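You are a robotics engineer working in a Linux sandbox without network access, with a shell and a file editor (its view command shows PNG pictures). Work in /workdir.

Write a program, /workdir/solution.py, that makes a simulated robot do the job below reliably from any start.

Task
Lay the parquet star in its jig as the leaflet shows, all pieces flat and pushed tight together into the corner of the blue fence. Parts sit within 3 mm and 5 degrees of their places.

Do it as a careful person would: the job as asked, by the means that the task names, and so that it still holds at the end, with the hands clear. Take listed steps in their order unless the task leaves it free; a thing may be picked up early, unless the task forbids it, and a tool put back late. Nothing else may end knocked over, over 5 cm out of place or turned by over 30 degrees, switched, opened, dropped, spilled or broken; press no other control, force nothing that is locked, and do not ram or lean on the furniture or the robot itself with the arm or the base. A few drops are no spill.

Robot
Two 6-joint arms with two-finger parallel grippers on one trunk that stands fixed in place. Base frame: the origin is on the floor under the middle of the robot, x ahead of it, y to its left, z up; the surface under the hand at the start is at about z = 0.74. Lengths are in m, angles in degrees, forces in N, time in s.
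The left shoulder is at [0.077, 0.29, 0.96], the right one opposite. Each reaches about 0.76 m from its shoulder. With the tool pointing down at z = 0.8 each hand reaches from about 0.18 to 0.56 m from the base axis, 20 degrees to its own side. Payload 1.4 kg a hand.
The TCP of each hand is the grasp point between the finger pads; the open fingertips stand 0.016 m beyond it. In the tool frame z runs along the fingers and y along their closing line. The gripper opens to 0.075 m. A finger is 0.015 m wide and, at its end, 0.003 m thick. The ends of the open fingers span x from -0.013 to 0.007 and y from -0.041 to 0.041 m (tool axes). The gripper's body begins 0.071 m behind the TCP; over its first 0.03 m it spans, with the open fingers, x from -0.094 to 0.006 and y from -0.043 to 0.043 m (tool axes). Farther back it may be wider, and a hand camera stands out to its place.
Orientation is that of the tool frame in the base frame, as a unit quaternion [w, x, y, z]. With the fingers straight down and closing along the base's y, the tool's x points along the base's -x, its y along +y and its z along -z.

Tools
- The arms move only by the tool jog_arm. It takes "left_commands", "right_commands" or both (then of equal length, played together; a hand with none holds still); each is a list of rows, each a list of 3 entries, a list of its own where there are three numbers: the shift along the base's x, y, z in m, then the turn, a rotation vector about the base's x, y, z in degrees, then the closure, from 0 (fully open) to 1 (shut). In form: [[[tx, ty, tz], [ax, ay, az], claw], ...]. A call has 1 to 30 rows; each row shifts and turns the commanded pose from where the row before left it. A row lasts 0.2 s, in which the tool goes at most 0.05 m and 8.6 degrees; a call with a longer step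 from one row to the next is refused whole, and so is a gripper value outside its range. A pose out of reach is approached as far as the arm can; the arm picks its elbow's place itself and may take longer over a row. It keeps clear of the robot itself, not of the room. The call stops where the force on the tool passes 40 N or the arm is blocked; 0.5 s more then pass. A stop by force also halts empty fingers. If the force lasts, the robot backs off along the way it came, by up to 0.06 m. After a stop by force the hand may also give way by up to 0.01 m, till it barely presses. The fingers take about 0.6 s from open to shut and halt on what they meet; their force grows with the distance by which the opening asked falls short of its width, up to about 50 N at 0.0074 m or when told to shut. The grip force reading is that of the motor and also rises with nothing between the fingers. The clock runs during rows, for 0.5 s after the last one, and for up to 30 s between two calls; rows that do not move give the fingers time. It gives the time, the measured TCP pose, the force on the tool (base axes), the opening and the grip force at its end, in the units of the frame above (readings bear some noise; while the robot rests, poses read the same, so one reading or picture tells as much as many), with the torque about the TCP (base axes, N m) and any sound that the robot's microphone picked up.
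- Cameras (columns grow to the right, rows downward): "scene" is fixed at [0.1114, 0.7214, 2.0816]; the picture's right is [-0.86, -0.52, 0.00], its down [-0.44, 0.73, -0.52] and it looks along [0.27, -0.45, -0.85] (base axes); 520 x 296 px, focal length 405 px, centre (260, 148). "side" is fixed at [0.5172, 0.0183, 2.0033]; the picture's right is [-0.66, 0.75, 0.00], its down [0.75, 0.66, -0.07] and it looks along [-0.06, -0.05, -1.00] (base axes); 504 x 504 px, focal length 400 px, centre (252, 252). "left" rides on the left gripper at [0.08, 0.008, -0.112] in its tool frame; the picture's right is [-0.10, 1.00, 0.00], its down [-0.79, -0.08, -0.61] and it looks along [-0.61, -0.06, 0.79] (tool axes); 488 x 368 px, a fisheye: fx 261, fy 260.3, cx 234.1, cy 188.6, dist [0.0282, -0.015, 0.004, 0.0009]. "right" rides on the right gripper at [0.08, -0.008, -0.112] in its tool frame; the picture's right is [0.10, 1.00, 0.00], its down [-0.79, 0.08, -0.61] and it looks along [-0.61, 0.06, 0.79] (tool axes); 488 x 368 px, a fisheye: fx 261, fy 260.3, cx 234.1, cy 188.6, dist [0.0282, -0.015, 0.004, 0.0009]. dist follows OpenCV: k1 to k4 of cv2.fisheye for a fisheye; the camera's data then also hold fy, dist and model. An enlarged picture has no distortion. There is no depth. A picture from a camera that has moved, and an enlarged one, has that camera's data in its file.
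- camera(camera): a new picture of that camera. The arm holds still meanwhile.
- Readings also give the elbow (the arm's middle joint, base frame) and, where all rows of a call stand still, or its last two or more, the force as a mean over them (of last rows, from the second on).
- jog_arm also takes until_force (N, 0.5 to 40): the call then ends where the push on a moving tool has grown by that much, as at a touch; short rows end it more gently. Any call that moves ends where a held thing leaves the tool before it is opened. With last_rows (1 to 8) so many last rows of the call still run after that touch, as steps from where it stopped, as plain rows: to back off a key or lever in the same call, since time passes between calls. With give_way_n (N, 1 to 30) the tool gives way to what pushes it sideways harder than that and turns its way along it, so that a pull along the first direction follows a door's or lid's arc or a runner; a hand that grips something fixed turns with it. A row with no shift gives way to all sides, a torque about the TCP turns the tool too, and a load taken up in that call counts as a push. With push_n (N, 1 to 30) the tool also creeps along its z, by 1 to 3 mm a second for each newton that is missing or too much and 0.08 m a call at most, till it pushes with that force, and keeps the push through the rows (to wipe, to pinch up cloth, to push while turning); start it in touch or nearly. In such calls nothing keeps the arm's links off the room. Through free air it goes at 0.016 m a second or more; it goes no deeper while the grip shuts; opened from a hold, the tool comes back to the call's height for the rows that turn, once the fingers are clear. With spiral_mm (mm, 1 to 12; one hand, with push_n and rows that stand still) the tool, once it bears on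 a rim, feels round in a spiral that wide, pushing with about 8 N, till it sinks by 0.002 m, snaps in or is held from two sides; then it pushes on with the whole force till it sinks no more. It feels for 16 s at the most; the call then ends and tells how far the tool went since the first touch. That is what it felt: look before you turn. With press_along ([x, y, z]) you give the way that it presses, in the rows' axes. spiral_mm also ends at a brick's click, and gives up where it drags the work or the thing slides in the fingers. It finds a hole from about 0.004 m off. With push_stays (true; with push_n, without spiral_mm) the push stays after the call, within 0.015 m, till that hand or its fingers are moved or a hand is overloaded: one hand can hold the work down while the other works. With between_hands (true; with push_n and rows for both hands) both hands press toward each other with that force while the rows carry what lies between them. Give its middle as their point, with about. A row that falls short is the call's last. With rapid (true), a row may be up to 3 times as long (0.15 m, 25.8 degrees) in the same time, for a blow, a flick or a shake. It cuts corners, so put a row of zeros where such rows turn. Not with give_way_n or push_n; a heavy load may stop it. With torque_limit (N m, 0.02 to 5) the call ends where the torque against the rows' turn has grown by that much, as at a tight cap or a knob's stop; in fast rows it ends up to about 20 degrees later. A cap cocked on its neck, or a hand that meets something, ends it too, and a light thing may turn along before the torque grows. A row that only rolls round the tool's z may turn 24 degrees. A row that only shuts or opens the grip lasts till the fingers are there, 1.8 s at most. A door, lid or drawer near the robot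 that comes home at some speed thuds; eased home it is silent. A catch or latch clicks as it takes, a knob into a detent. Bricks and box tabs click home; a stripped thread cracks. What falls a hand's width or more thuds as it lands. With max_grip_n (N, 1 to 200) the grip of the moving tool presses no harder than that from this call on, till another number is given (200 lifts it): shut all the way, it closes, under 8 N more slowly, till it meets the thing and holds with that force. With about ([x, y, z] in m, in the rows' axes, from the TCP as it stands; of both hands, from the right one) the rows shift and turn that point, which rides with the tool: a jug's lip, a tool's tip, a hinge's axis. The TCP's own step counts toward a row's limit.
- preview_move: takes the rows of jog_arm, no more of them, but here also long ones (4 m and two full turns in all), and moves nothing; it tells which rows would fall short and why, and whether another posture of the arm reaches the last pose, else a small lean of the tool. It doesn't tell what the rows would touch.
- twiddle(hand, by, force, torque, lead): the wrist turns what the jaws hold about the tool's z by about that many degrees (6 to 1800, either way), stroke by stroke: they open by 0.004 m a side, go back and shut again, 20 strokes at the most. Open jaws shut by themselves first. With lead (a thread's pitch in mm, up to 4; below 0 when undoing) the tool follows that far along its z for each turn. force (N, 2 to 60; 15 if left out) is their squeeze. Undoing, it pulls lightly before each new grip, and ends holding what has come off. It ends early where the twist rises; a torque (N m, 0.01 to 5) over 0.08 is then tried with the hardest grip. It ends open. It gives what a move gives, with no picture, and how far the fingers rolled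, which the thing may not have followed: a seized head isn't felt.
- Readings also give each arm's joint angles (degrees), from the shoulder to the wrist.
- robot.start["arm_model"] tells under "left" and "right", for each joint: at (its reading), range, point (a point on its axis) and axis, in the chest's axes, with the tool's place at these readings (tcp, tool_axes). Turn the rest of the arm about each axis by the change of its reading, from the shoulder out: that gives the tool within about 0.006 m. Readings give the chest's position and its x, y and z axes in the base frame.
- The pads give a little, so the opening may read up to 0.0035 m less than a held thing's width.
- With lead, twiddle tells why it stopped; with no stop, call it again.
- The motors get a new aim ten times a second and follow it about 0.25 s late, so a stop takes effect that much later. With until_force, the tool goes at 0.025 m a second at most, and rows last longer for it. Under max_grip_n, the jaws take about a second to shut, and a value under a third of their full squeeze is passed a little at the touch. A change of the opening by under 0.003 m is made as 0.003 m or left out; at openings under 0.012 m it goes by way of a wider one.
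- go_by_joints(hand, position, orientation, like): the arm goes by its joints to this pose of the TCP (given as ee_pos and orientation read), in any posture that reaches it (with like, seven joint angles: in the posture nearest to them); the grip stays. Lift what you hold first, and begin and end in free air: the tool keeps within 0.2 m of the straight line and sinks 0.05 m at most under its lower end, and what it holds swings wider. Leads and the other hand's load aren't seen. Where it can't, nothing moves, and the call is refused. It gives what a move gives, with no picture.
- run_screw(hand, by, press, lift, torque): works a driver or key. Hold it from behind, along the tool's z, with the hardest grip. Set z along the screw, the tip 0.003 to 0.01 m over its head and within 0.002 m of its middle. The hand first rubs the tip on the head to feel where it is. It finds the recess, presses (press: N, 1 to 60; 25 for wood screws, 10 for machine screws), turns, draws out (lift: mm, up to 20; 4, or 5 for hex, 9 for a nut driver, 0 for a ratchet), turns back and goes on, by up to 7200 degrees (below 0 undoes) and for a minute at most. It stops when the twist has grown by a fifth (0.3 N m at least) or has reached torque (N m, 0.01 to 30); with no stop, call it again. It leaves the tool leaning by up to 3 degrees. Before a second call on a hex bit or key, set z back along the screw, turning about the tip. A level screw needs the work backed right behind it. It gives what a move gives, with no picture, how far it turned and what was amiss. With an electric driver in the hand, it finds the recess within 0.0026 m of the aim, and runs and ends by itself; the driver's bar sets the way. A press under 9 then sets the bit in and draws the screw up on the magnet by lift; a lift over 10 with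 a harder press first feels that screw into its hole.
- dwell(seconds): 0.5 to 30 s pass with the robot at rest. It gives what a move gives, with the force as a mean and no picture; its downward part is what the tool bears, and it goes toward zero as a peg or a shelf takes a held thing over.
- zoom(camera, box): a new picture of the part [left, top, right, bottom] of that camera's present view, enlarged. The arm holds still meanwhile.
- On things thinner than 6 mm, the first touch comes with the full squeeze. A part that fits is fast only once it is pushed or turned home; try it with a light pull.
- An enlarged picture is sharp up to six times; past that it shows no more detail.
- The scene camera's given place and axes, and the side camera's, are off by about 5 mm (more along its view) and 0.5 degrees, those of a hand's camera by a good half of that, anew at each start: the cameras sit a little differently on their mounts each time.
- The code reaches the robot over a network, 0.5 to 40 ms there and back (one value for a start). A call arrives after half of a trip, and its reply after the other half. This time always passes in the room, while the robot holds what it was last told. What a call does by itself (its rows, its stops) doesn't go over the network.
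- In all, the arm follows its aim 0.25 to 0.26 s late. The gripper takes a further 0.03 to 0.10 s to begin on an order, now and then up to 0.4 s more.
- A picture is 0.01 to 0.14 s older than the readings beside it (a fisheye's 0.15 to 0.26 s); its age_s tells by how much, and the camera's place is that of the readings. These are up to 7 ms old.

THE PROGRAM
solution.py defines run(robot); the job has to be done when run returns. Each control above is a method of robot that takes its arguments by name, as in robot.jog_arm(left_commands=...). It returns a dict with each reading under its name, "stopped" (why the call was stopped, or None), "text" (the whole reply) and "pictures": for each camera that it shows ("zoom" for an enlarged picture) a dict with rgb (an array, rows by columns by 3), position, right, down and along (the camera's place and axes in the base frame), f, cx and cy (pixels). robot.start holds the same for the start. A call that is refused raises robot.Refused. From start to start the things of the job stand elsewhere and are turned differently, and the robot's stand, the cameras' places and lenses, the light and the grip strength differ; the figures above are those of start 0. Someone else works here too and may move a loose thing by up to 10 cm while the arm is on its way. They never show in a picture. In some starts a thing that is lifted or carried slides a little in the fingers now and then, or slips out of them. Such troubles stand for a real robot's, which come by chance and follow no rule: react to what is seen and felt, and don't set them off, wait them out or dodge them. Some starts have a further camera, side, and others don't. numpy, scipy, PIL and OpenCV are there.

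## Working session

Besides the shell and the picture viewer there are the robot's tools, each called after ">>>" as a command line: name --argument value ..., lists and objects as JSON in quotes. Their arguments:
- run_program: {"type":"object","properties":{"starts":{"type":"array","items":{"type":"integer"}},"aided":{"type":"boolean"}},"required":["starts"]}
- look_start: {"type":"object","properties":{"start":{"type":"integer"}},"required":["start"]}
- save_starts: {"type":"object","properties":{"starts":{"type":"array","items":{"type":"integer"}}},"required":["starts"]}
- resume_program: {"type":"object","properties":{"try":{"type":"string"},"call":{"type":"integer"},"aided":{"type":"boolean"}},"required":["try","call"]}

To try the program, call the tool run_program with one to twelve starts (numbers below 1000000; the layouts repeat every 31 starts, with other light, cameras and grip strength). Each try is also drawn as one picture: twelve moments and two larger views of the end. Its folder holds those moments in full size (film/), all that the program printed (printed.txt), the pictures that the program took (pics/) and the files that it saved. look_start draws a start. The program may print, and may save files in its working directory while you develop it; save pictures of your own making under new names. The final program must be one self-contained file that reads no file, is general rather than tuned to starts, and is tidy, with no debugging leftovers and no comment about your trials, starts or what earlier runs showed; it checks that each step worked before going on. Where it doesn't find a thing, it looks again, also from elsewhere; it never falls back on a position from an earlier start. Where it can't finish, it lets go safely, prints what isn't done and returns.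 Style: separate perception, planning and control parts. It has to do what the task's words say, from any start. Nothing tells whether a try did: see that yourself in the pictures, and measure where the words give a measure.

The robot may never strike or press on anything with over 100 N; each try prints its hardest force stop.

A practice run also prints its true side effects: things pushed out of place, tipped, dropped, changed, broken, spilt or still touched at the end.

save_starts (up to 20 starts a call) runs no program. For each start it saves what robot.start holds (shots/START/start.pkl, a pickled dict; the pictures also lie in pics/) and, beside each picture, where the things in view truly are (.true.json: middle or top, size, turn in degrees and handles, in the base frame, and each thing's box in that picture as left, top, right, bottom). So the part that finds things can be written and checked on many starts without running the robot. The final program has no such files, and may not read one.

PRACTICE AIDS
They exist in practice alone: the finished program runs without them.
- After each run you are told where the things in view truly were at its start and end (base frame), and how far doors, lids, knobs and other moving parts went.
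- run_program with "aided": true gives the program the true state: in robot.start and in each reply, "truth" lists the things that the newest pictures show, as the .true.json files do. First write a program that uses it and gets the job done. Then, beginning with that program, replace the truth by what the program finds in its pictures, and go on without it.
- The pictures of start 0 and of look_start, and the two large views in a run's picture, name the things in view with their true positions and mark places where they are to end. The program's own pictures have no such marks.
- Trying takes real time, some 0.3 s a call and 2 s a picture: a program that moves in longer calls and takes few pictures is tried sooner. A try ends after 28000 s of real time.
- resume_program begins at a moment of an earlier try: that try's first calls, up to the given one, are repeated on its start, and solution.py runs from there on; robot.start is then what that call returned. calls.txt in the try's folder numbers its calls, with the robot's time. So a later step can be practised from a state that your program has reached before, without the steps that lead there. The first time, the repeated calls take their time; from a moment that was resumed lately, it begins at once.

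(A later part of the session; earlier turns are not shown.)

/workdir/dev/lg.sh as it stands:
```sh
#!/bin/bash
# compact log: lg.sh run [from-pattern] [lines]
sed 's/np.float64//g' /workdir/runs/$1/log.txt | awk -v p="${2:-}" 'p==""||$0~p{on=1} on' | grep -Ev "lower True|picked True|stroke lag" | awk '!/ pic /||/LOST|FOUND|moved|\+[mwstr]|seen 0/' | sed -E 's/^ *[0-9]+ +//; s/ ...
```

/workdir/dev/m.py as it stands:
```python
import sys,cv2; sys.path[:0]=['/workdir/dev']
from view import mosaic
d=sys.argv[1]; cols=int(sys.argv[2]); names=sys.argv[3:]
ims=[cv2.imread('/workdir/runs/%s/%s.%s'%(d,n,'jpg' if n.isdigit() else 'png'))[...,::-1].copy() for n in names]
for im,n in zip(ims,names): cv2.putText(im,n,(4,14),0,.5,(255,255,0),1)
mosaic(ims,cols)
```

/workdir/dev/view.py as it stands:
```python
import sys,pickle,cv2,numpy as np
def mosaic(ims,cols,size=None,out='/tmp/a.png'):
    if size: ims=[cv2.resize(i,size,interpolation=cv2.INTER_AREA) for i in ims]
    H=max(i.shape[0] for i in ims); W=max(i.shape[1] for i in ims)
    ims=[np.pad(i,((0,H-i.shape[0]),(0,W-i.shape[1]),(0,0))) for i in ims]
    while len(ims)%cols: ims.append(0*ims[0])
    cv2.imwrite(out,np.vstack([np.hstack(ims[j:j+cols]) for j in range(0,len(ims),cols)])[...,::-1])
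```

>>> run_program --starts '[102,103,104,105,106,107,109,110,111,112,114,118]'

```text
start 102: the program ran to its end; ended at 1955 s after 769 calls; force stops 0; side effects: none; picture: runs/034_start102/film.png
truly, at the start (base frame, m): maple diamond middle [0.217, 0.041, 0.749], turned 65.0 degrees; walnut diamond middle [0.23, -0.316, 0.749], turned -93.0 degrees; maple diamond middle [0.429, 0.18, 0.749], turned -120.0 degrees; walnut diamond middle [0.398, -0.38, 0.749], turned -180.0 degrees; maple diamond middle [0.349, -0.474, 0.749], turned 33.0 degrees; walnut diamond middle [0.269, 0.375, 0.749], turned -2.0 degrees; maple diamond middle [0.439, -0.474, 0.749], turned 90.0 degrees; walnut diamond middle [0.348, 0.272, 0.749], turned -90.0 degrees; oak square middle [0.241, -0.062, 0.749], turned 175.0 degrees; cherry triangle middle [0.45, 0.281, 0.749], turned -164.0 degrees; ash border strip middle [0.527, 0.217, 0.749], turned -91.0 degrees; oak square middle [0.344, -0.302, 0.749], turned -100.0 degrees; cherry triangle middle [0.316, -0.61, 0.749], turned 128.0 degrees; ash border strip middle [0.507, -0.418, 0.749], turned -95.0 degrees; oak square middle [0.257, 0.21, 0.749], turned 59.0 degrees; cherry triangle middle [0.44, 0.378, 0.749], turned -47.0 degrees
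truly, at the end (base frame, m): maple diamond middle [0.375, -0.118, 0.761], turned 23.0 degrees; walnut diamond middle [0.402, -0.146, 0.761], turned -112.0 degrees; maple diamond middle [0.402, -0.052, 0.761], turned -68.0 degrees; walnut diamond middle [0.441, -0.052, 0.761], turned -112.0 degrees; maple diamond middle [0.441, -0.145, 0.761], turned -68.0 degrees; walnut diamond middle [0.375, -0.079, 0.761], turned -23.0 degrees; maple diamond middle [0.468, -0.079, 0.761], turned -158.0 degrees; walnut diamond middle [0.468, -0.118, 0.761], turned 157.0 degrees; oak square middle [0.487, -0.164, 0.761], turned -90.0 degrees; cherry triangle middle [0.421, -0.025, 0.761], turned -180.0 degrees; ash border strip middle [0.421, -0.207, 0.761], turned 0.0 degrees; oak square middle [0.487, -0.033, 0.761], turned -180.0 degrees; cherry triangle middle [0.495, -0.099, 0.761], turned 90.0 degrees; ash border strip middle [0.528, -0.099, 0.761], turned 90.0 degrees; oak square middle [0.356, -0.033, 0.761], turned 0.0 degrees; cherry triangle middle [0.421, -0.174, 0.761], turned 0.0 degrees
DONE {'search': 1, 'carry': 25, 'push': 45, 'fetch': 4, 'anew': 1} cpu 197 max err 1.9

start 103: the program ran to its end; ended at 1828 s after 722 calls; force stops 0; side effects: none; picture: runs/034_start103/film.png
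truly, at the start (base frame, m): maple diamond middle [0.336, 0.18, 0.749], turned -83.0 degrees; walnut diamond middle [0.342, -0.224, 0.749], turned 90.0 degrees; maple diamond middle [0.524, 0.219, 0.749], turned -83.0 degrees; walnut diamond middle [0.417, -0.261, 0.749], turned -93.0 degrees; maple diamond middle [0.336, -0.361, 0.749], turned -84.0 degrees; walnut diamond middle [0.348, 0.321, 0.749], turned 149.0 degrees; maple diamond middle [0.464, -0.553, 0.749], turned -170.0 degrees; walnut diamond middle [0.451, 0.377, 0.749], turned -91.0 degrees; oak square middle [0.792, 0.345, 0.749], turned 91.0 degrees; cherry triangle middle [0.427, 0.214, 0.749], turned 166.0 degrees; ash border strip middle [0.605, 0.297, 0.749], turned -90.0 degrees; oak square middle [0.324, -0.032, 0.749], turned -104.0 degrees; cherry triangle middle [0.356, -0.475, 0.749], turned -85.0 degrees; ash border strip middle [0.617, -0.33, 0.749], turned 96.0 degrees; oak square middle [0.535, 0.321, 0.749], turned -71.0 degrees; cherry triangle middle [0.548, 0.488, 0.749], turned 19.0 degrees
truly, at the end (base frame, m): maple diamond middle [0.502, 0.048, 0.761], turned -67.0 degrees; walnut diamond middle [0.568, -0.018, 0.761], turned 157.0 degrees; maple diamond middle [0.568, 0.021, 0.761], turned -158.0 degrees; walnut diamond middle [0.541, 0.048, 0.761], turned -113.0 degrees; maple diamond middle [0.475, -0.018, 0.761], turned 22.0 degrees; walnut diamond middle [0.502, -0.046, 0.761], turned 67.0 degrees; maple diamond middle [0.541, -0.046, 0.761], turned -68.0 degrees; walnut diamond middle [0.475, 0.021, 0.761], turned -22.0 degrees; oak square middle [0.456, -0.064, 0.761], turned 90.0 degrees; cherry triangle middle [0.595, 0.001, 0.761], turned 90.0 degrees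; ash border strip middle [0.628, 0.001, 0.761], turned 90.0 degrees; oak square middle [0.455, 0.067, 0.761], turned -90.0 degrees; cherry triangle middle [0.521, -0.073, 0.761], turned 0.0 degrees; ash border strip middle [0.521, 0.108, 0.761], turned 180.0 degrees; oak square middle [0.587, 0.067, 0.761], turned -90.0 degrees; cherry triangle middle [0.447, 0.002, 0.761], turned -89.0 degrees
DONE {'fetch': 9, 'push': 47, 'carry': 22} cpu 187 max err 1.3

start 104: the program ran to its end; ended at 1615 s after 646 calls; force stops 0; side effects: none; picture: runs/034_start104/film.png
truly, at the start (base frame, m): maple diamond middle [0.403, 0.166, 0.749], turned -154.0 degrees; walnut diamond middle [0.287, -0.291, 0.749], turned 100.0 degrees; maple diamond middle [0.289, 0.075, 0.749], turned -67.0 degrees; walnut diamond middle [0.29, -0.154, 0.749], turned -98.0 degrees; maple diamond middle [0.29, -0.414, 0.749], turned -95.0 degrees; walnut diamond middle [0.264, 0.353, 0.749], turned -129.0 degrees; maple diamond middle [0.393, -0.353, 0.749], turned -78.0 degrees; walnut diamond middle [0.43, 0.293, 0.749], turned -12.0 degrees; oak square middle [0.478, 0.421, 0.749], turned 139.0 degrees; cherry triangle middle [0.648, 0.343, 0.749], turned 163.0 degrees; ash border strip middle [0.564, 0.244, 0.749], turned -85.0 degrees; oak square middle [0.48, -0.254, 0.749], turned -98.0 degrees; cherry triangle middle [0.562, -0.526, 0.749], turned 171.0 degrees; ash border strip middle [0.564, -0.342, 0.749], turned -89.0 degrees; oak square middle [0.291, 0.193, 0.749], turned -162.0 degrees; cherry triangle middle [0.367, 0.451, 0.749], turned -59.0 degrees
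truly, at the end (base frame, m): maple diamond middle [0.452, -0.002, 0.761], turned 112.0 degrees; walnut diamond middle [0.518, -0.068, 0.761], turned -22.0 degrees; maple diamond middle [0.425, -0.068, 0.761], turned 23.0 degrees; walnut diamond middle [0.491, -0.002, 0.761], turned -112.0 degrees; maple diamond middle [0.491, -0.095, 0.761], turned -68.0 degrees; walnut diamond middle [0.452, -0.096, 0.761], turned 68.0 degrees; maple diamond middle [0.518, -0.029, 0.761], turned 23.0 degrees; walnut diamond middle [0.425, -0.029, 0.761], turned -23.0 degrees; oak square middle [0.406, 0.017, 0.761], turned 0.0 degrees; cherry triangle middle [0.398, -0.049, 0.761], turned -90.0 degrees; ash border strip middle [0.471, 0.058, 0.761], turned -180.0 degrees; oak square middle [0.537, -0.114, 0.761], turned 180.0 degrees; cherry triangle middle [0.471, 0.025, 0.761], turned 180.0 degrees; ash border strip middle [0.578, -0.049, 0.761], turned 90.0 degrees; oak square middle [0.406, -0.115, 0.761], turned -179.0 degrees; cherry triangle middle [0.473, -0.124, 0.761], turned 0.0 degrees
DONE {'carry': 25, 'push': 37, 'fetch': 5} cpu 149 max err 1.0

start 105: the program ran to its end; ended at 1739 s after 688 calls; force stops 0; side effects: none; picture: runs/034_start105/film.png
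truly, at the start (base frame, m): maple diamond middle [0.298, 0.291, 0.749], turned -75.0 degrees; walnut diamond middle [0.298, -0.191, 0.749], turned 73.0 degrees; maple diamond middle [0.372, 0.262, 0.749], turned -86.0 degrees; walnut diamond middle [0.384, -0.173, 0.749], turned 88.0 degrees; maple diamond middle [0.319, -0.322, 0.749], turned -46.0 degrees; walnut diamond middle [0.385, 0.417, 0.749], turned -87.0 degrees; maple diamond middle [0.439, -0.319, 0.749], turned -149.0 degrees; walnut diamond middle [0.395, 0.533, 0.749], turned -178.0 degrees; oak square middle [0.472, 0.258, 0.749], turned -91.0 degrees; cherry triangle middle [0.46, 0.398, 0.749], turned 74.0 degrees; ash border strip middle [0.533, 0.348, 0.749], turned -91.0 degrees; oak square middle [0.502, -0.152, 0.749], turned -64.0 degrees; cherry triangle middle [0.403, -0.419, 0.749], turned 160.0 degrees; ash border strip middle [0.565, -0.255, 0.749], turned -90.0 degrees; oak square middle [0.703, 0.358, 0.749], turned 39.0 degrees; cherry triangle middle [0.62, 0.544, 0.749], turned -54.0 degrees
truly, at the end (base frame, m): maple diamond middle [0.452, 0.098, 0.761], turned -67.0 degrees; walnut diamond middle [0.452, 0.005, 0.761], turned 67.0 degrees; maple diamond middle [0.518, 0.071, 0.761], turned 22.0 degrees; walnut diamond middle [0.425, 0.071, 0.761], turned -22.0 degrees; maple diamond middle [0.425, 0.032, 0.761], turned 22.0 degrees; walnut diamond middle [0.518, 0.032, 0.761], turned 157.0 degrees; maple diamond middle [0.491, 0.005, 0.761], turned 112.0 degrees; walnut diamond middle [0.491, 0.098, 0.761], turned -113.0 degrees; oak square middle [0.537, 0.117, 0.761], turned -90.0 degrees; cherry triangle middle [0.545, 0.051, 0.761], turned 90.0 degrees; ash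 border strip middle [0.578, 0.051, 0.761], turned 90.0 degrees; oak square middle [0.537, -0.014, 0.761], turned -90.0 degrees; cherry triangle middle [0.471, 0.125, 0.761], turned -180.0 degrees; ash border strip middle [0.471, 0.158, 0.761], turned -180.0 degrees; oak square middle [0.405, -0.014, 0.761], turned -90.0 degrees; cherry triangle middle [0.397, 0.051, 0.761], turned -90.0 degrees
DONE {'carry': 22, 'push': 42, 'fetch': 4} cpu 186 max err 1.5

start 106: the program ran to its end; ended at 1518 s after 621 calls; force stops 0; side effects: none; picture: runs/034_start106/film.png
truly, at the start (base frame, m): maple diamond middle [0.268, 0.165, 0.749], turned -52.0 degrees; walnut diamond middle [0.294, -0.115, 0.749], turned -119.0 degrees; maple diamond middle [0.359, 0.273, 0.749], turned -91.0 degrees; walnut diamond middle [0.432, -0.146, 0.749], turned 8.0 degrees; maple diamond middle [0.354, -0.245, 0.749], turned 52.0 degrees; walnut diamond middle [0.426, 0.51, 0.749], turned 88.0 degrees; maple diamond middle [0.382, -0.409, 0.749], turned -101.0 degrees; walnut diamond middle [0.311, 0.411, 0.749], turned -96.0 degrees; oak square middle [0.483, 0.245, 0.749], turned -98.0 degrees; cherry triangle middle [0.439, 0.419, 0.749], turned -1.0 degrees; ash border strip middle [0.568, 0.35, 0.749], turned -89.0 degrees; oak square middle [0.717, -0.279, 0.749], turned 117.0 degrees; cherry triangle middle [0.489, -0.348, 0.749], turned 161.0 degrees; ash border strip middle [0.575, -0.278, 0.749], turned -88.0 degrees; oak square middle [0.487, 0.338, 0.749], turned -176.0 degrees; cherry triangle middle [0.545, 0.546, 0.749], turned 92.0 degrees
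truly, at the end (base frame, m): maple diamond middle [0.425, 0.032, 0.761], turned -158.0 degrees; walnut diamond middle [0.452, 0.005, 0.761], turned -113.0 degrees; maple diamond middle [0.518, 0.071, 0.761], turned 22.0 degrees; walnut diamond middle [0.518, 0.032, 0.761], turned -23.0 degrees; maple diamond middle [0.491, 0.005, 0.761], turned -68.0 degrees; walnut diamond middle [0.491, 0.098, 0.761], turned -112.0 degrees; maple diamond middle [0.452, 0.098, 0.761], turned -67.0 degrees; walnut diamond middle [0.425, 0.071, 0.761], turned 158.0 degrees; oak square middle [0.406, 0.117, 0.761], turned -180.0 degrees; cherry triangle middle [0.471, -0.022, 0.761], turned -1.0 degrees; ash border strip middle [0.578, 0.051, 0.761], turned 90.0 degrees; oak square middle [0.405, -0.014, 0.761], turned 179.0 degrees; cherry triangle middle [0.471, 0.125, 0.761], turned -180.0 degrees; ash border strip middle [0.471, 0.158, 0.761], turned 180.0 degrees; oak square middle [0.537, 0.117, 0.761], turned 180.0 degrees; cherry triangle middle [0.396, 0.053, 0.761], turned -90.0 degrees
DONE {'carry': 22, 'push': 37, 'fetch': 5} cpu 148 max err 1.4

start 107: the program ran to its end; ended at 1528 s after 621 calls; force stops 0; side effects: none; picture: runs/034_start107/film.png
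truly, at the start (base frame, m): maple diamond middle [0.236, 0.284, 0.749], turned 38.0 degrees; walnut diamond middle [0.247, -0.21, 0.749], turned 76.0 degrees; maple diamond middle [0.333, 0.295, 0.749], turned -80.0 degrees; walnut diamond middle [0.347, -0.172, 0.749], turned 85.0 degrees; maple diamond middle [0.307, -0.456, 0.749], turned 153.0 degrees; walnut diamond middle [0.255, 0.491, 0.749], turned -110.0 degrees; maple diamond middle [0.341, -0.321, 0.749], turned -95.0 degrees; walnut diamond middle [0.34, 0.417, 0.749], turned -87.0 degrees; oak square middle [0.425, 0.296, 0.749], turned -150.0 degrees; cherry triangle middle [0.429, 0.397, 0.749], turned 23.0 degrees; ash border strip middle [0.515, 0.349, 0.749], turned -92.0 degrees; oak square middle [0.433, -0.173, 0.749], turned -97.0 degrees; cherry triangle middle [0.519, -0.485, 0.749], turned 92.0 degrees; ash border strip middle [0.513, -0.302, 0.749], turned -92.0 degrees; oak square middle [0.622, 0.545, 0.749], turned 88.0 degrees; cherry triangle middle [0.385, 0.568, 0.749], turned 135.0 degrees
truly, at the end (base frame, m): maple diamond middle [0.374, 0.032, 0.761], turned 22.0 degrees; walnut diamond middle [0.401, 0.005, 0.761], turned 67.0 degrees; maple diamond middle [0.468, 0.071, 0.761], turned 22.0 degrees; walnut diamond middle [0.441, 0.098, 0.761], turned 67.0 degrees; maple diamond middle [0.441, 0.005, 0.761], turned -67.0 degrees; walnut diamond middle [0.373, 0.071, 0.761], turned 157.0 degrees; maple diamond middle [0.402, 0.098, 0.761], turned -68.0 degrees; walnut diamond middle [0.468, 0.032, 0.761], turned 157.0 degrees; oak square middle [0.487, 0.117, 0.761], turned 180.0 degrees; cherry triangle middle [0.421, -0.022, 0.761], turned 0.0 degrees; ash border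 strip middle [0.421, 0.158, 0.761], turned -180.0 degrees; oak square middle [0.487, -0.014, 0.761], turned 180.0 degrees; cherry triangle middle [0.421, 0.125, 0.761], turned 180.0 degrees; ash border strip middle [0.528, 0.05, 0.761], turned 90.0 degrees; oak square middle [0.355, -0.015, 0.761], turned -1.0 degrees; cherry triangle middle [0.495, 0.051, 0.761], turned 90.0 degrees
DONE {'search': 1, 'carry': 22, 'push': 32, 'fetch': 1} cpu 142 max err 1.5

start 109: the program ran to its end; ended at 1692 s after 671 calls; force stops 0; side effects: none; picture: runs/034_start109/film.png
truly, at the start (base frame, m): maple diamond middle [0.288, 0.273, 0.749], turned 29.0 degrees; walnut diamond middle [0.324, -0.171, 0.749], turned 88.0 degrees; maple diamond middle [0.394, 0.269, 0.749], turned -71.0 degrees; walnut diamond middle [0.399, -0.205, 0.749], turned -85.0 degrees; maple diamond middle [0.389, -0.464, 0.749], turned -107.0 degrees; walnut diamond middle [0.598, 0.567, 0.749], turned 57.0 degrees; maple diamond middle [0.48, -0.444, 0.749], turned 104.0 degrees; walnut diamond middle [0.362, 0.39, 0.749], turned -115.0 degrees; oak square middle [0.484, 0.269, 0.749], turned -104.0 degrees; cherry triangle middle [0.474, 0.464, 0.749], turned 63.0 degrees; ash border strip middle [0.57, 0.376, 0.749], turned -87.0 degrees; oak square middle [0.476, -0.168, 0.749], turned -167.0 degrees; cherry triangle middle [0.753, -0.223, 0.749], turned -61.0 degrees; ash border strip middle [0.565, -0.255, 0.749], turned -90.0 degrees; oak square middle [0.485, 0.354, 0.749], turned -110.0 degrees; cherry triangle middle [0.385, 0.573, 0.749], turned -22.0 degrees
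truly, at the end (base frame, m): maple diamond middle [0.424, 0.032, 0.761], turned -158.0 degrees; walnut diamond middle [0.491, 0.098, 0.761], turned 68.0 degrees; maple diamond middle [0.518, 0.071, 0.761], turned 22.0 degrees; walnut diamond middle [0.518, 0.032, 0.761], turned -23.0 degrees; maple diamond middle [0.452, 0.098, 0.761], turned -67.0 degrees; walnut diamond middle [0.452, 0.005, 0.761], turned 67.0 degrees; maple diamond middle [0.491, 0.005, 0.761], turned 112.0 degrees; walnut diamond middle [0.425, 0.071, 0.761], turned 158.0 degrees; oak square middle [0.406, 0.117, 0.761], turned -180.0 degrees; cherry triangle middle [0.472, -0.022, 0.761], turned 0.0 degrees; ash border strip middle [0.578, 0.051, 0.761], turned 90.0 degrees; oak square middle [0.537, -0.014, 0.761], turned 180.0 degrees; cherry triangle middle [0.396, 0.053, 0.761], turned -90.0 degrees; ash border strip middle [0.471, 0.158, 0.761], turned 180.0 degrees; oak square middle [0.537, 0.117, 0.761], turned -90.0 degrees; cherry triangle middle [0.545, 0.051, 0.761], turned 90.0 degrees
DONE {'carry': 22, 'push': 42, 'fetch': 5} cpu 189 max err 1.4

start 110: the program ran to its end; ended at 1907 s after 763 calls; force stops 0; side effects: none; picture: runs/034_start110/film.png
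truly, at the start (base frame, m): maple diamond middle [0.278, 0.115, 0.749], turned -72.0 degrees; walnut diamond middle [0.483, -0.143, 0.749], turned 63.0 degrees; maple diamond middle [0.309, 0.313, 0.749], turned -173.0 degrees; walnut diamond middle [0.381, -0.183, 0.749], turned -92.0 degrees; maple diamond middle [0.298, -0.185, 0.749], turned 114.0 degrees; walnut diamond middle [0.314, 0.534, 0.749], turned 57.0 degrees; maple diamond middle [0.35, -0.289, 0.749], turned 171.0 degrees; walnut diamond middle [0.389, 0.389, 0.749], turned -16.0 degrees; oak square middle [0.429, 0.245, 0.749], turned -91.0 degrees; cherry triangle middle [0.429, 0.463, 0.749], turned -179.0 degrees; ash border strip middle [0.565, 0.355, 0.749], turned -90.0 degrees; oak square middle [0.285, -0.052, 0.749], turned -127.0 degrees; cherry triangle middle [0.603, -0.461, 0.749], turned 29.0 degrees; ash border strip middle [0.565, -0.255, 0.749], turned -90.0 degrees; oak square middle [0.503, 0.346, 0.749], turned -104.0 degrees; cherry triangle middle [0.49, 0.545, 0.749], turned -91.0 degrees
truly, at the end (base frame, m): maple diamond middle [0.424, 0.032, 0.761], turned -158.0 degrees; walnut diamond middle [0.518, 0.032, 0.761], turned -22.0 degrees; maple diamond middle [0.452, 0.098, 0.761], turned 113.0 degrees; walnut diamond middle [0.452, 0.005, 0.761], turned -113.0 degrees; maple diamond middle [0.518, 0.071, 0.761], turned -158.0 degrees; walnut diamond middle [0.491, 0.098, 0.761], turned -112.0 degrees; maple diamond middle [0.491, 0.005, 0.761], turned -68.0 degrees; walnut diamond middle [0.425, 0.071, 0.761], turned -22.0 degrees; oak square middle [0.537, 0.117, 0.761], turned 0.0 degrees; cherry triangle middle [0.471, 0.125, 0.761], turned -180.0 degrees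; ash border strip middle [0.578, 0.051, 0.761], turned 90.0 degrees; oak square middle [0.406, 0.117, 0.761], turned -180.0 degrees; cherry triangle middle [0.471, -0.022, 0.761], turned 0.0 degrees; ash border strip middle [0.471, 0.158, 0.761], turned 180.0 degrees; oak square middle [0.405, -0.014, 0.761], turned 179.0 degrees; cherry triangle middle [0.545, 0.051, 0.761], turned 90.0 degrees
DONE {'search': 2, 'carry': 24, 'push': 45, 'fetch': 3} cpu 197 max err 2.0

start 111: the program ran to its end; ended at 1644 s after 636 calls; force stops 0; side effects: none; picture: runs/034_start111/film.png
truly, at the start (base frame, m): maple diamond middle [0.292, -0.041, 0.749], turned -92.0 degrees; walnut diamond middle [0.316, -0.264, 0.749], turned -92.0 degrees; maple diamond middle [0.409, 0.22, 0.749], turned 94.0 degrees; walnut diamond middle [0.397, -0.234, 0.749], turned -89.0 degrees; maple diamond middle [0.296, -0.414, 0.749], turned 119.0 degrees; walnut diamond middle [0.303, 0.38, 0.749], turned -63.0 degrees; maple diamond middle [0.384, -0.388, 0.749], turned -88.0 degrees; walnut diamond middle [0.394, 0.378, 0.749], turned -90.0 degrees; oak square middle [0.485, 0.187, 0.749], turned -92.0 degrees; cherry triangle middle [0.304, 0.502, 0.749], turned 8.0 degrees; ash border strip middle [0.584, 0.29, 0.749], turned -78.0 degrees; oak square middle [0.492, -0.228, 0.749], turned -130.0 degrees; cherry triangle middle [0.443, -0.541, 0.749], turned -161.0 degrees; ash border strip middle [0.584, -0.307, 0.749], turned -93.0 degrees; oak square middle [0.467, 0.347, 0.749], turned -69.0 degrees; cherry triangle middle [0.482, 0.498, 0.749], turned -60.0 degrees
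truly, at the end (base frame, m): maple diamond middle [0.425, -0.018, 0.761], turned -157.0 degrees; walnut diamond middle [0.425, 0.021, 0.761], turned 158.0 degrees; maple diamond middle [0.452, 0.048, 0.761], turned 113.0 degrees; walnut diamond middle [0.518, -0.018, 0.761], turned -23.0 degrees; maple diamond middle [0.491, -0.045, 0.761], turned -68.0 degrees; walnut diamond middle [0.452, -0.046, 0.761], turned -113.0 degrees; maple diamond middle [0.518, 0.021, 0.761], turned 22.0 degrees; walnut diamond middle [0.491, 0.048, 0.761], turned -112.0 degrees; oak square middle [0.406, -0.066, 0.761], turned -90.0 degrees; cherry triangle middle [0.472, -0.073, 0.761], turned 0.0 degrees; ash border strip middle [0.471, 0.108, 0.761], turned -180.0 degrees; oak square middle [0.537, -0.064, 0.761], turned 180.0 degrees; cherry triangle middle [0.397, 0.0, 0.761], turned -90.0 degrees; ash border strip middle [0.578, 0.001, 0.761], turned 90.0 degrees; oak square middle [0.537, 0.067, 0.761], turned -90.0 degrees; cherry triangle middle [0.471, 0.075, 0.761], turned -180.0 degrees
DONE {'carry': 22, 'push': 36, 'fetch': 3, 'anew': 1} cpu 158 max err 1.4

start 112: the program ran to its end; ended at 5325 s after 2423 calls; force stops 0; side effects: none; picture: runs/034_start112/film.png
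truly, at the start (base frame, m): maple diamond middle [0.345, 0.314, 0.749], turned 80.0 degrees; walnut diamond middle [0.34, -0.038, 0.749], turned -99.0 degrees; maple diamond middle [0.43, 0.353, 0.749], turned -86.0 degrees; walnut diamond middle [0.333, -0.177, 0.749], turned -108.0 degrees; maple diamond middle [0.327, -0.328, 0.749], turned 85.0 degrees; walnut diamond middle [0.334, 0.469, 0.749], turned 94.0 degrees; maple diamond middle [0.438, -0.294, 0.749], turned -100.0 degrees; walnut diamond middle [0.429, 0.484, 0.749], turned -81.0 degrees; oak square middle [0.533, 0.302, 0.749], turned -24.0 degrees; cherry triangle middle [0.788, 0.443, 0.749], turned -83.0 degrees; ash border strip middle [0.51, 0.638, 0.749], turned 10.0 degrees; oak square middle [0.525, -0.104, 0.749], turned -142.0 degrees; cherry triangle middle [0.527, -0.24, 0.749], turned -177.0 degrees; ash border strip middle [0.611, -0.228, 0.749], turned -93.0 degrees; oak square middle [0.513, 0.394, 0.749], turned 99.0 degrees; cherry triangle middle [0.521, 0.532, 0.749], turned -10.0 degrees
truly, at the end (base frame, m): maple diamond middle [0.502, 0.148, 0.761], turned 113.0 degrees; walnut diamond middle [0.502, 0.055, 0.761], turned -112.0 degrees; maple diamond middle [0.568, 0.121, 0.761], turned -158.0 degrees; walnut diamond middle [0.541, 0.148, 0.761], turned -112.0 degrees; maple diamond middle [0.474, 0.082, 0.761], turned -158.0 degrees; walnut diamond middle [0.568, 0.082, 0.761], turned -23.0 degrees; maple diamond middle [0.541, 0.055, 0.761], turned -67.0 degrees; walnut diamond middle [0.474, 0.121, 0.761], turned -22.0 degrees; oak square middle [0.587, 0.167, 0.761], turned 0.0 degrees; cherry triangle middle [0.584, 0.281, 0.759], turned -93.0 degrees;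 ash border strip middle [0.628, 0.101, 0.761], turned 90.0 degrees; oak square middle [0.455, 0.167, 0.761], turned -90.0 degrees; cherry triangle middle [0.521, 0.175, 0.761], turned -180.0 degrees; ash border strip middle [0.521, 0.208, 0.761], turned 180.0 degrees; oak square middle [0.587, 0.034, 0.761], turned 90.0 degrees; cherry triangle middle [0.521, 0.028, 0.761], turned 0.0 degrees
UNFINISHED piece 18 of 20 (cherry triangle) could not be laid {'search': 31, 'carry': 19, 'push': 36, 'fetch': 11} cpu 563 max err 1.9

start 114: the program ran to its end; ended at 1857 s after 718 calls; force stops 0; side effects: none; picture: runs/034_start114/film.png
truly, at the start (base frame, m): maple diamond middle [0.274, 0.151, 0.749], turned -77.0 degrees; walnut diamond middle [0.317, -0.17, 0.749], turned -82.0 degrees; maple diamond middle [0.462, 0.33, 0.749], turned 2.0 degrees; walnut diamond middle [0.39, -0.185, 0.749], turned -85.0 degrees; maple diamond middle [0.287, -0.386, 0.749], turned 145.0 degrees; walnut diamond middle [0.289, 0.39, 0.749], turned 108.0 degrees; maple diamond middle [0.39, -0.328, 0.749], turned -92.0 degrees; walnut diamond middle [0.42, 0.433, 0.749], turned 33.0 degrees; oak square middle [0.416, 0.256, 0.749], turned -101.0 degrees; cherry triangle middle [0.306, 0.533, 0.749], turned 77.0 degrees; ash border strip middle [0.558, 0.367, 0.749], turned -90.0 degrees; oak square middle [0.466, -0.242, 0.749], turned 104.0 degrees; cherry triangle middle [0.396, -0.475, 0.749], turned 73.0 degrees; ash border strip middle [0.557, -0.301, 0.749], turned -86.0 degrees; oak square middle [0.323, 0.261, 0.749], turned -128.0 degrees; cherry triangle middle [0.631, 0.346, 0.749], turned -86.0 degrees
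truly, at the end (base frame, m): maple diamond middle [0.425, 0.032, 0.761], turned -158.0 degrees; walnut diamond middle [0.452, 0.005, 0.761], turned -112.0 degrees; maple diamond middle [0.518, 0.071, 0.761], turned 22.0 degrees; walnut diamond middle [0.518, 0.032, 0.761], turned -23.0 degrees; maple diamond middle [0.491, 0.004, 0.761], turned -68.0 degrees; walnut diamond middle [0.425, 0.071, 0.761], turned 158.0 degrees; maple diamond middle [0.452, 0.098, 0.761], turned -68.0 degrees; walnut diamond middle [0.491, 0.098, 0.761], turned 68.0 degrees; oak square middle [0.537, 0.117, 0.761], turned -180.0 degrees; cherry triangle middle [0.545, 0.051, 0.761], turned 90.0 degrees; ash border strip middle [0.578, 0.051, 0.761], turned 90.0 degrees; oak square middle [0.537, -0.015, 0.761], turned 90.0 degrees; cherry triangle middle [0.471, -0.024, 0.761], turned 1.0 degrees; ash border strip middle [0.471, 0.158, 0.761], turned 180.0 degrees; oak square middle [0.406, 0.117, 0.761], turned 90.0 degrees; cherry triangle middle [0.396, 0.053, 0.761], turned -90.0 degrees
DONE {'carry': 23, 'push': 43, 'fetch': 4} cpu 200 max err 2.0

start 118: the program ran to its end; ended at 4429 s after 1972 calls; force stops 0; side effects: none; picture: runs/034_start118/film.png
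truly, at the start (base frame, m): maple diamond middle [0.312, 0.198, 0.749], turned -114.0 degrees; walnut diamond middle [0.28, -0.256, 0.749], turned 142.0 degrees; maple diamond middle [0.424, 0.477, 0.749], turned 111.0 degrees; walnut diamond middle [0.386, -0.28, 0.749], turned -87.0 degrees; maple diamond middle [0.358, -0.406, 0.749], turned -161.0 degrees; walnut diamond middle [0.326, 0.338, 0.749], turned -20.0 degrees; maple diamond middle [0.552, -0.547, 0.749], turned 11.0 degrees; walnut diamond middle [0.772, 0.271, 0.749], turned 66.0 degrees; oak square middle [0.413, 0.157, 0.749], turned 87.0 degrees; cherry triangle middle [0.441, 0.308, 0.749], turned -103.0 degrees; ash border strip middle [0.548, 0.235, 0.749], turned -78.0 degrees; oak square middle [0.706, -0.35, 0.749], turned 170.0 degrees; cherry triangle middle [0.471, -0.459, 0.749], turned -177.0 degrees; ash border strip middle [0.578, -0.369, 0.749], turned -89.0 degrees; oak square middle [0.311, 0.46, 0.749], turned -87.0 degrees; cherry triangle middle [0.651, 0.433, 0.749], turned -137.0 degrees
truly, at the end (base frame, m): maple diamond middle [0.49, -0.095, 0.761], turned 113.0 degrees; walnut diamond middle [0.518, -0.068, 0.761], turned 157.0 degrees; maple diamond middle [0.452, -0.002, 0.761], turned 113.0 degrees; walnut diamond middle [0.491, -0.002, 0.761], turned -112.0 degrees; maple diamond middle [0.518, -0.029, 0.761], turned -158.0 degrees; walnut diamond middle [0.425, -0.029, 0.761], turned -22.0 degrees; maple diamond middle [0.422, -0.068, 0.761], turned 22.0 degrees; walnut diamond middle [0.451, -0.095, 0.761], turned -112.0 degrees; oak square middle [0.537, 0.017, 0.761], turned -180.0 degrees; cherry triangle middle [0.471, 0.025, 0.761], turned -180.0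 degrees; ash border strip middle [0.471, 0.058, 0.761], turned 180.0 degrees; oak square middle [0.404, -0.114, 0.761], turned -91.0 degrees; cherry triangle middle [0.396, -0.047, 0.761], turned -90.0 degrees; ash border strip middle [0.578, -0.049, 0.761], turned 90.0 degrees; oak square middle [0.405, 0.017, 0.761], turned 90.0 degrees; cherry triangle middle [0.545, -0.049, 0.761], turned 90.0 degrees
UNFINISHED piece 20 of 20 (ash strip) could not be laid {'search': 25, 'carry': 30, 'push': 36, 'fetch': 10} cpu 479 max err 2.7
```

```bash
cd /workdir; dev/lg.sh 034_start112 "===== T4" 70
```

```text
===== T4
fetch ['t19']
DRAG left t19 (800,405,-85) (819,378,776 h-8 t62 r90) open 35 by [-21. 37.] gain 7.5 expect (782,436,-85)
pic 126 l seen 2 0.8 t19 moved 7
pushed (788,436,-90) miss [ 6.1 -0.1] -5.2 | 
fetch ['t19']
DRAG left t19 (788,436,-90) (815,416,776 h-5 t62 r90) open 35 by [-24. 20.] gain 9.6 expect (769,452,-90)
pushed (771,454,-92) miss [1.8 2.1] -2.5 | 
fetch ['t19']
DRAG left t19 (771,454,-92) (798,475,776 h-4 t62 r90) open 35 by [-25. -42.] gain 13.7 expect (750,417,-92)
pic 130 l seen 2 0.7 t19 moved 4
pushed (754,418,-90) miss [4.0 0.3] 2.5 | 
fetch ['t19']
DRAG left t19 (754,418,-90) (774,442,761 h-6 t48 r90) open 0 by [-24. -28.] gain 13.3 expect (735,395,-90)
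pushed (735,392,-86) miss [ 0.0 -2.5 ] 3.3 | 
fetch ['t19']
DRAG left t19 (735,392,-86) (752,411,761 h24 t48 r-90) open 0 by [-27. -16.] gain 13.5 expect (714,380,-86)
pic 134 l seen 2 0.7 t19 moved 5
pushed (716,376,-85) miss [ 1.4 -4.3] 1.7 | 
fetch ['t19']
PUSH left t19 (716,376,-85) (730,418,750 h3 t49 r34) open 0 by [-61. -57.] gain 64.3 expect (700,343,-32)
pic 135 l seen 1 0.6 r4 moved 5
pic 136 l seen 2 0.6 r4 moved 7 t19 moved 31
pic 137 l seen 11 0.8 J0.7 r4 moved 6 LOST t19 0.6
pushed (677,336,-75) miss [-23.0 -6.3] -43.3 | 
fetch ['t19']
pic 138 l seen 6 0.7 J0.8 t19 moved 8
PUSH left t19 (675,334,-90) (687,364,750 h-45 t50 r0) open 0 by [-65. -53.] gain 63.0 expect (638,288,-54)
pic 139 l seen 10 0.8 J0.7 r4 moved 11 t19 moved 31
pushed (613,287,-92) miss [-25.2 -0.2] -37.7 | 
fetch ['t19']
PUSH left t19 (613,287,-92) (623,328,748 h-20 t27 r0) open 0 by [-25. -50.] gain 31.6 expect (609,254,-61)
pic 140 l seen 14 0.8 J0.8 t19 moved 19
pic 141 l seen 7 0.8 J0.7 LOST t19 0.5
pushed (594,254,-99) miss [-14.6 0.6] -38.0 | 
SEARCH, have 19
pic 151 l seen 0 0.0 
pic 163 r seen 0 0.0 
pic 164 r seen 0 0.0 
pic 165 r seen 0 0.0 
pic 166 r seen 0 0.0 
pic 167 r seen 0 0.0 
SEARCH, have 19
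pic 178 r seen 0 0.0 
pic 179 r seen 0 0.0 
pic 181 r seen 0 0.0 
pic 182 r seen 0 0.0 
pic 189 l seen 19 0.8 J0.7 r13 moved 4
pic 196 l seen 0 0.0 
SEARCH, have 19
pic 211 l seen 0 0.0 
pic 223 r seen 0 0.0 
pic 224 r seen 0 0.0 
pic 226 r seen 0 0.0 
pic 227 r seen 0 0.0 
SEARCH, have 19
pic 238 r seen 0 0.0 
pic 239 r seen 0 0.0 
pic 241 r seen 0 0.0 
pic 242 r seen 0 0.0 
pic 254 l seen 2 0.8 r13 moved 4
pic 256 l seen 0 0.0 
SEARCH, have 19
pic 271 l seen 0 0.0 
pic 283 r seen 0 0.0 
pic 284 r seen 0 0.0 
pic 285 r seen 0 0.0 
pic 286 r seen 0 0.0 
pic 287 r seen 0 0.0 
SEARCH, have 19
```

```bash
cd /workdir; grep -nE "LOST|FOUND|lower False|picked False|carried False|STOPPED|ANEW|REVIEW|\+[mwstr]2[0-9]|=====" runs/034_start118/log.txt | sed -E 's/tip \[[^]]*\] //; s/np.float64//g; s/  +/ /g' | cut -c1-150 | head -70
```

```text
29: 161 ===== A
50: 231 ===== B
64: 268 ===== S1
78: 298 ===== T1
92: 337 ===== T2
106: 374 ===== D1
121: 418 ===== D2
151: 502 ===== D4
166: 554 ===== D3
181: 593 ===== S2
202: 659 ===== S3
216: 701 ===== D6
230: 740 ===== D5
245: 785 ===== D8
260: 820 ===== D7
323: 963 ===== S4
338:1014 ===== T3
358:1077 ===== T4
377:1124 ===== C
399:1240 ===== D
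410:1260 STOPPED stopped in row 13 (right hand): the held thing left the tool; the commanded pose is now the measured one
412:1269 pic 144 r seen 2 0.91 LOST r10 0.73
414:1272 carried False off [ 256.1 -244.35] 14.5
544:1600 pic 270 r seen 20 0.88 J0.82 FOUND r10(607,-318,-76)
547:1606 pic 272 r seen 8 0.86 LOST r10 0.64
724:2020 pic 443 r seen 19 0.87 J0.81 FOUND r10(607,-322,104)
727:2026 pic 445 r seen 7 0.86 LOST r10 0.66
796:2191 pic 511 r seen 19 0.87 J0.76 FOUND r10(604,-309,-76)
803:2204 pic 514 r seen 1 0.98 LOST r10 0.45
808:2211 pic 517 r seen 20 0.88 J0.88 FOUND r10(582,-293,-69)
812:2218 picked False 46.2
814:2222 carried False off [ 243.45 -238.9 ] 21.1
817:2226 picked False 46.2
819:2230 carried False off [ 244.4 -238.2] 20.6
822:2234 picked False 46.2
824:2241 pic 522 r seen 3 0.81 LOST r10 0.46
826:2244 carried False off [ 244.61 -235.63] 20.6
875:2370 pic 570 r seen 20 0.89 J0.86 FOUND r10(585,-297,-69)
877:2375 pic 572 r seen 3 0.76 LOST r10 0.68
930:2507 pic 623 r seen 17 0.85 J0.77 FOUND r10(601,-333,110)
935:2516 picked False 46.2
937:2520 carried False off [ 250.55 -251.56] 21.2
940:2523 picked False 46.2
942:2527 carried False off [ 248.81 -251.6 ] 22.5
945:2531 picked False 46.2
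947:2536 carried False off [ 247.03 -249.81] 22.5
950:2540 picked False 46.2
952:2545 carried False off [ 247.47 -250.95] 22.4
955:2549 picked False 46.2
957:2554 carried False off [ 248.22 -252.71] 22.6
960:2559 picked False 46.2
962:2566 pic 632 r seen 11 0.69 LOST r10 0.46
964:2570 carried False off [ 183.74 -475.24] -84.1
1094:2948 pic 758 r seen 19 0.86 J0.81 FOUND r10(597,-328,112)
1096:2954 pic 760 r seen 9 0.66 LOST r10 0.66
```

```bash
cd /workdir; sed -n 399,416p runs/034_start118/log.txt | cut -c1-200; python dev/m.py 034_start118 3 142 143 144 145 271 272
```

```text
1240 ===== D
1240 fetch ['r10']
1247       pic 141 r tip [-0.07  2.34 -0.58] seen 1 0.73  
1249 PUSH right r10 (626,-356,-93) (663,-301,749 h-7 t36 r0) open 0 by [-60.  -2.] gain 19.3 expect (587,-360,-80)
1250     lower True [ 0.09 -0.86  1.29] F [-1.5 -0.1  1.6]
1251     stroke lag [ 2.51 -0.44  0.35] F [ 6.5 -0.2 -1.3]
1256       pic 142 r tip [-0.22 -0.53 -0.32] seen 1 0.73  r10 moved 7
1256    pushed (590,-360,-75) miss [3.5  0.27] 4.4 | D8(-1.4,0.2,-0.5) T4(-0.9,1.3,-0.2)
1256 CARRY right r10 (590,-360,-75) (592,-365,746 h105 t-15 r0) open 46 -> (-243,-127,-90) final cost 2.3
1258     lower True [-1.1   0.11  0.44] F [-6.6 -0.2  1.6]
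1259     picked True 27.0
1260    STOPPED stopped in row 13 (right hand): the held thing left the tool; the commanded pose is now the measured one
1265       pic 143 r tip [-0.24  0.65 -0.62] seen 10 0.70  r10 moved 47
1269       pic 144 r tip [0.27 1.   0.81] seen 2 0.91  LOST r10 0.73
1272       pic 145 r tip [ 0.14 -0.18 -1.78] seen 18 0.73 J0.57 
1272    carried False off [ 256.1  -244.35] 14.5
1272 SEARCH, have 19
1276       pic 146 r tip [ 0.61 -1.9   0.48] seen 20 0.89 J0.80 
```

View /tmp/a.png

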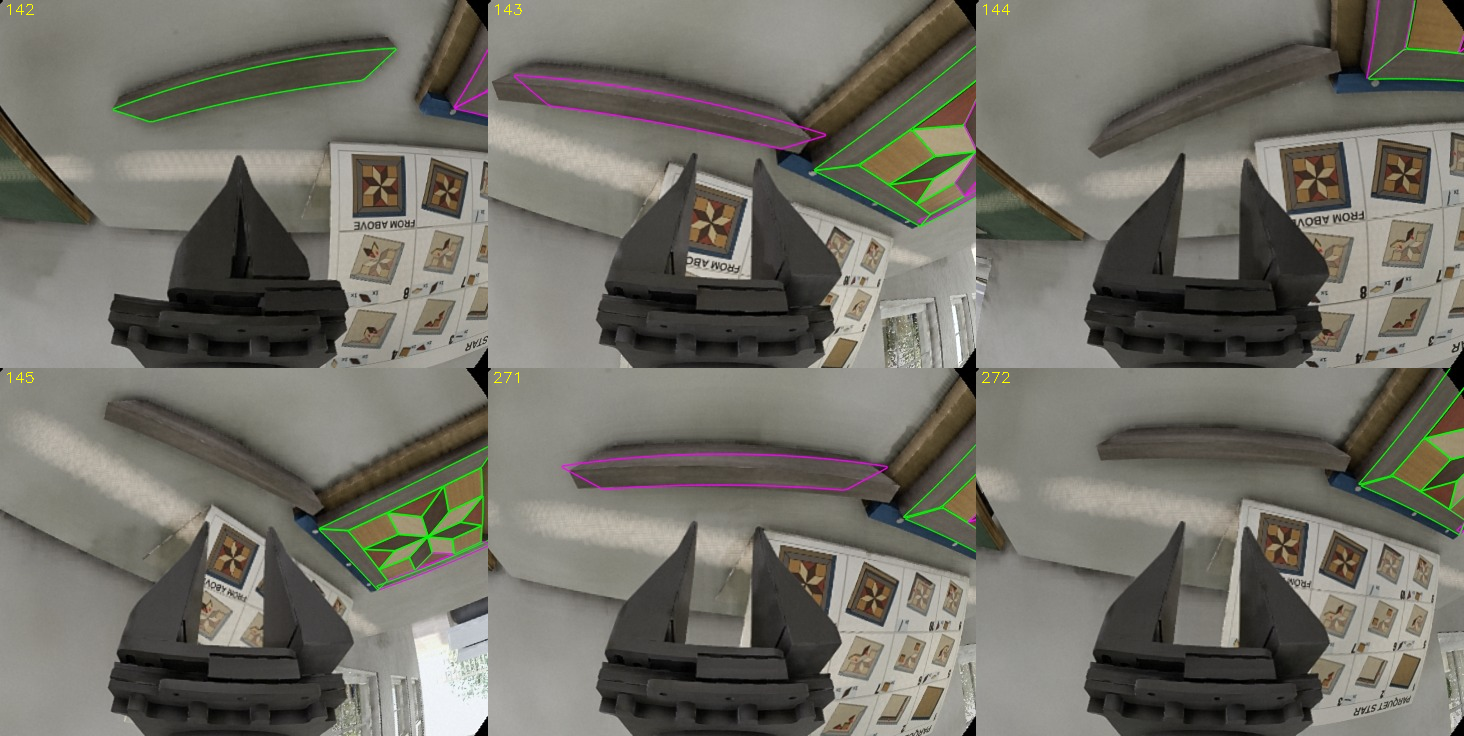

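```bash
cd /workdir; python dev/m.py 034_start112 3 134 135 136 138 139 140; grep -A12 "PUSH left t19 (716" runs/034_start112/log.txt | cut -c1-170
```

```text
1105 PUSH left t19 (716,376,-85) (730,418,750 h3 t49 r34) open 0 by [-61. -57.] gain 64.3 expect (700,343,-32)
1107     lower True [-0.64  0.58 -3.55] F [-6.  -2.   2.4]
1109     stroke lag [5.82 2.85 0.98] F [ 5.1  1.3 -0.9]
1114       pic 135 l tip [ 0.13 -0.16 -0.07] seen 1 0.64  r4 moved 5
1117       pic 136 l tip [ 1.39  5.71 -2.26] seen 2 0.61  r4 moved 7 t19 moved 31
1119       pic 137 l tip [-0.93 -5.82  1.63] seen 11 0.83 J0.76 r4 moved 6 LOST t19 0.62
1119    pushed (677,336,-75) miss [-23.08  -6.39] -43.3 | 
1119 fetch ['t19']
1127       pic 138 l tip [-0.25  2.48  0.29] seen 6 0.70 J0.81 t19 moved 8
1130 PUSH left t19 (675,334,-90) (687,364,750 h-45 t50 r0) open 0 by [-65. -53.] gain 63.0 expect (638,288,-54)
1132     lower True [-0.38  0.34 -2.6 ] F [-4.9 -2.1  1.6]
1134     stroke lag [ 6.6   1.18 -0.01] F [4.7 1.9 0.1]
1139       pic 139 l tip [-0.1  -0.33  0.22] seen 10 0.81 J0.74 r4 moved 11 t19 moved 31
```

View /tmp/a.png

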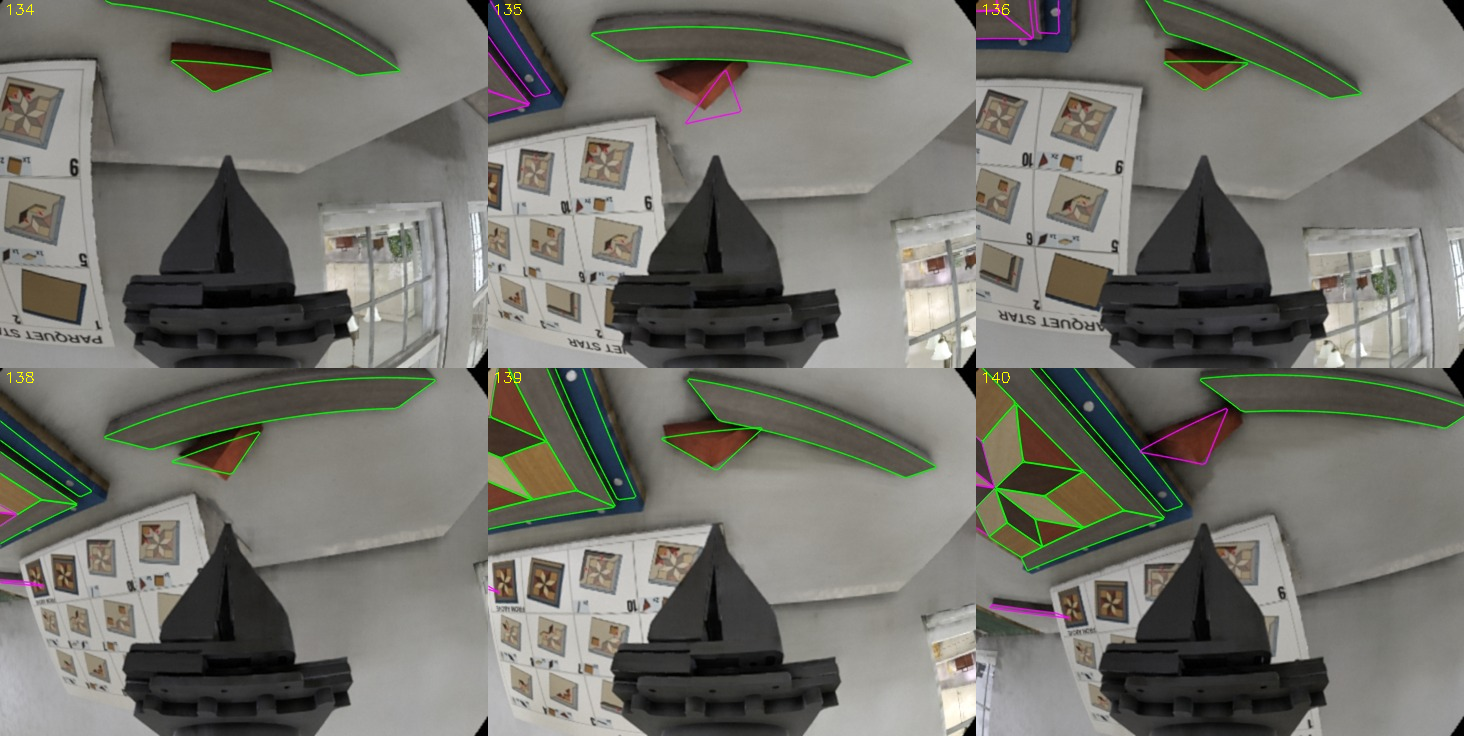

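```bash
cd /workdir; grep -l "left the tool" runs/*/log.txt; for r in runs/034_start1{02,03,04,05,06,07,09,10,11,14}; do echo "## $r"; grep -nE "LOST|FOUND|lower False|picked False|carried False|STOPPED|ANEW|SEARCH|\+[mwstr]2[0-9]" $r/log.txt | sed -E 's/tip \[[^]]*\] //; s/np.float64//g; s/  +/ /g' | cut -c1-140 | head -14; done
```

```text
runs/034_start103/log.txt
runs/034_start106/log.txt
runs/034_start107/log.txt
runs/034_start114/log.txt
runs/034_start118/log.txt
## runs/034_start102
15: 82 SEARCH, have 19
49: 211 lower False [ 0.06 0.57 13.79] F [-0.3 0.8 18.5]
50: 211 picked False 45.7
52: 215 carried False off [172.26 293.4 ] 88.2
178: 599 ANEW D2 T1(-0.4,-2.0,-0.9) T2(4.6,-0.2,0.0) D1(0.1,-1.3,-0.7) D2(-38.1,-9.9,44.4)
## runs/034_start103
98: 325 STOPPED stopped in row 6 (right hand): the held thing left the tool; the commanded pose is now the measured one
99: 325 lower False [0. 0. 0.] F [-0.2 -0.5 2.8]
101: 330 carried False off [-2.52 0.53] -0.4
## runs/034_start104
18: 88 lower False [-0.91 -2.82 12.85] F [-0.4 2.8 14.8]
19: 88 picked False 45.8
21: 94 carried False off [ 25.55 -266.04] 179.9
## runs/034_start105
39: 162 pic 25 r seen 4 0.84 J0.85 FOUND r4(492,57,91)
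## runs/034_start106
280: 810 STOPPED stopped in row 20 (right hand): the held thing left the tool; the commanded pose is now the measured one
282: 815 carried False off [ 81.92 -33.75] -16.5
286: 819 STOPPED stopped in row 10 (right hand): the held thing left the tool; the commanded pose is now the measured one
288: 824 carried False off [ 2.49 -0.15] -6.8
## runs/034_start107
15: 70 SEARCH, have 19
54: 233 pic 38 l seen 5 0.84 J0.86 FOUND r2(472,32,92)
71: 281 STOPPED stopped in row 8 (left hand): the held thing left the tool; the commanded pose is now the measured one
73: 288 carried False off [ 75.44 -126.9 ] -94.7
## runs/034_start109
111: 361 picked False 56.5
112: 366 pic 44 l seen 1 0.89 LOST w7 0.91
113: 369 pic 45 l seen 3 0.85 FOUND w7(423,317,59)
114: 369 carried False off [-50.71 222.99] -9.1
## runs/034_start110
15: 81 SEARCH, have 19
65: 250 picked False 72.9
67: 254 carried False off [ 15.25 187.71] -12.9
246: 756 pic 92 r seen 6 0.81 LOST t18 0.83
352:1047 SEARCH, have 19
358:1070 pic 129 r seen 2 0.81 FOUND t18(407,-434,-71)
369:1092 picked False 56.6
371:1095 carried False off [ -66.9 -121.46] 5.5
## runs/034_start111
350:1085 ANEW C C(-0.5,-2.6,0.6)
## runs/034_start114
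224: 692 STOPPED stopped in row 15 (right hand): the held thing left the tool; the commanded pose is now the measured one
226: 697 carried False off [ -38.24 -131.43] -42.4
294: 897 lower False [ 0.12 2.13 11.26] F [ 0.3 -0.3 22.9]
```

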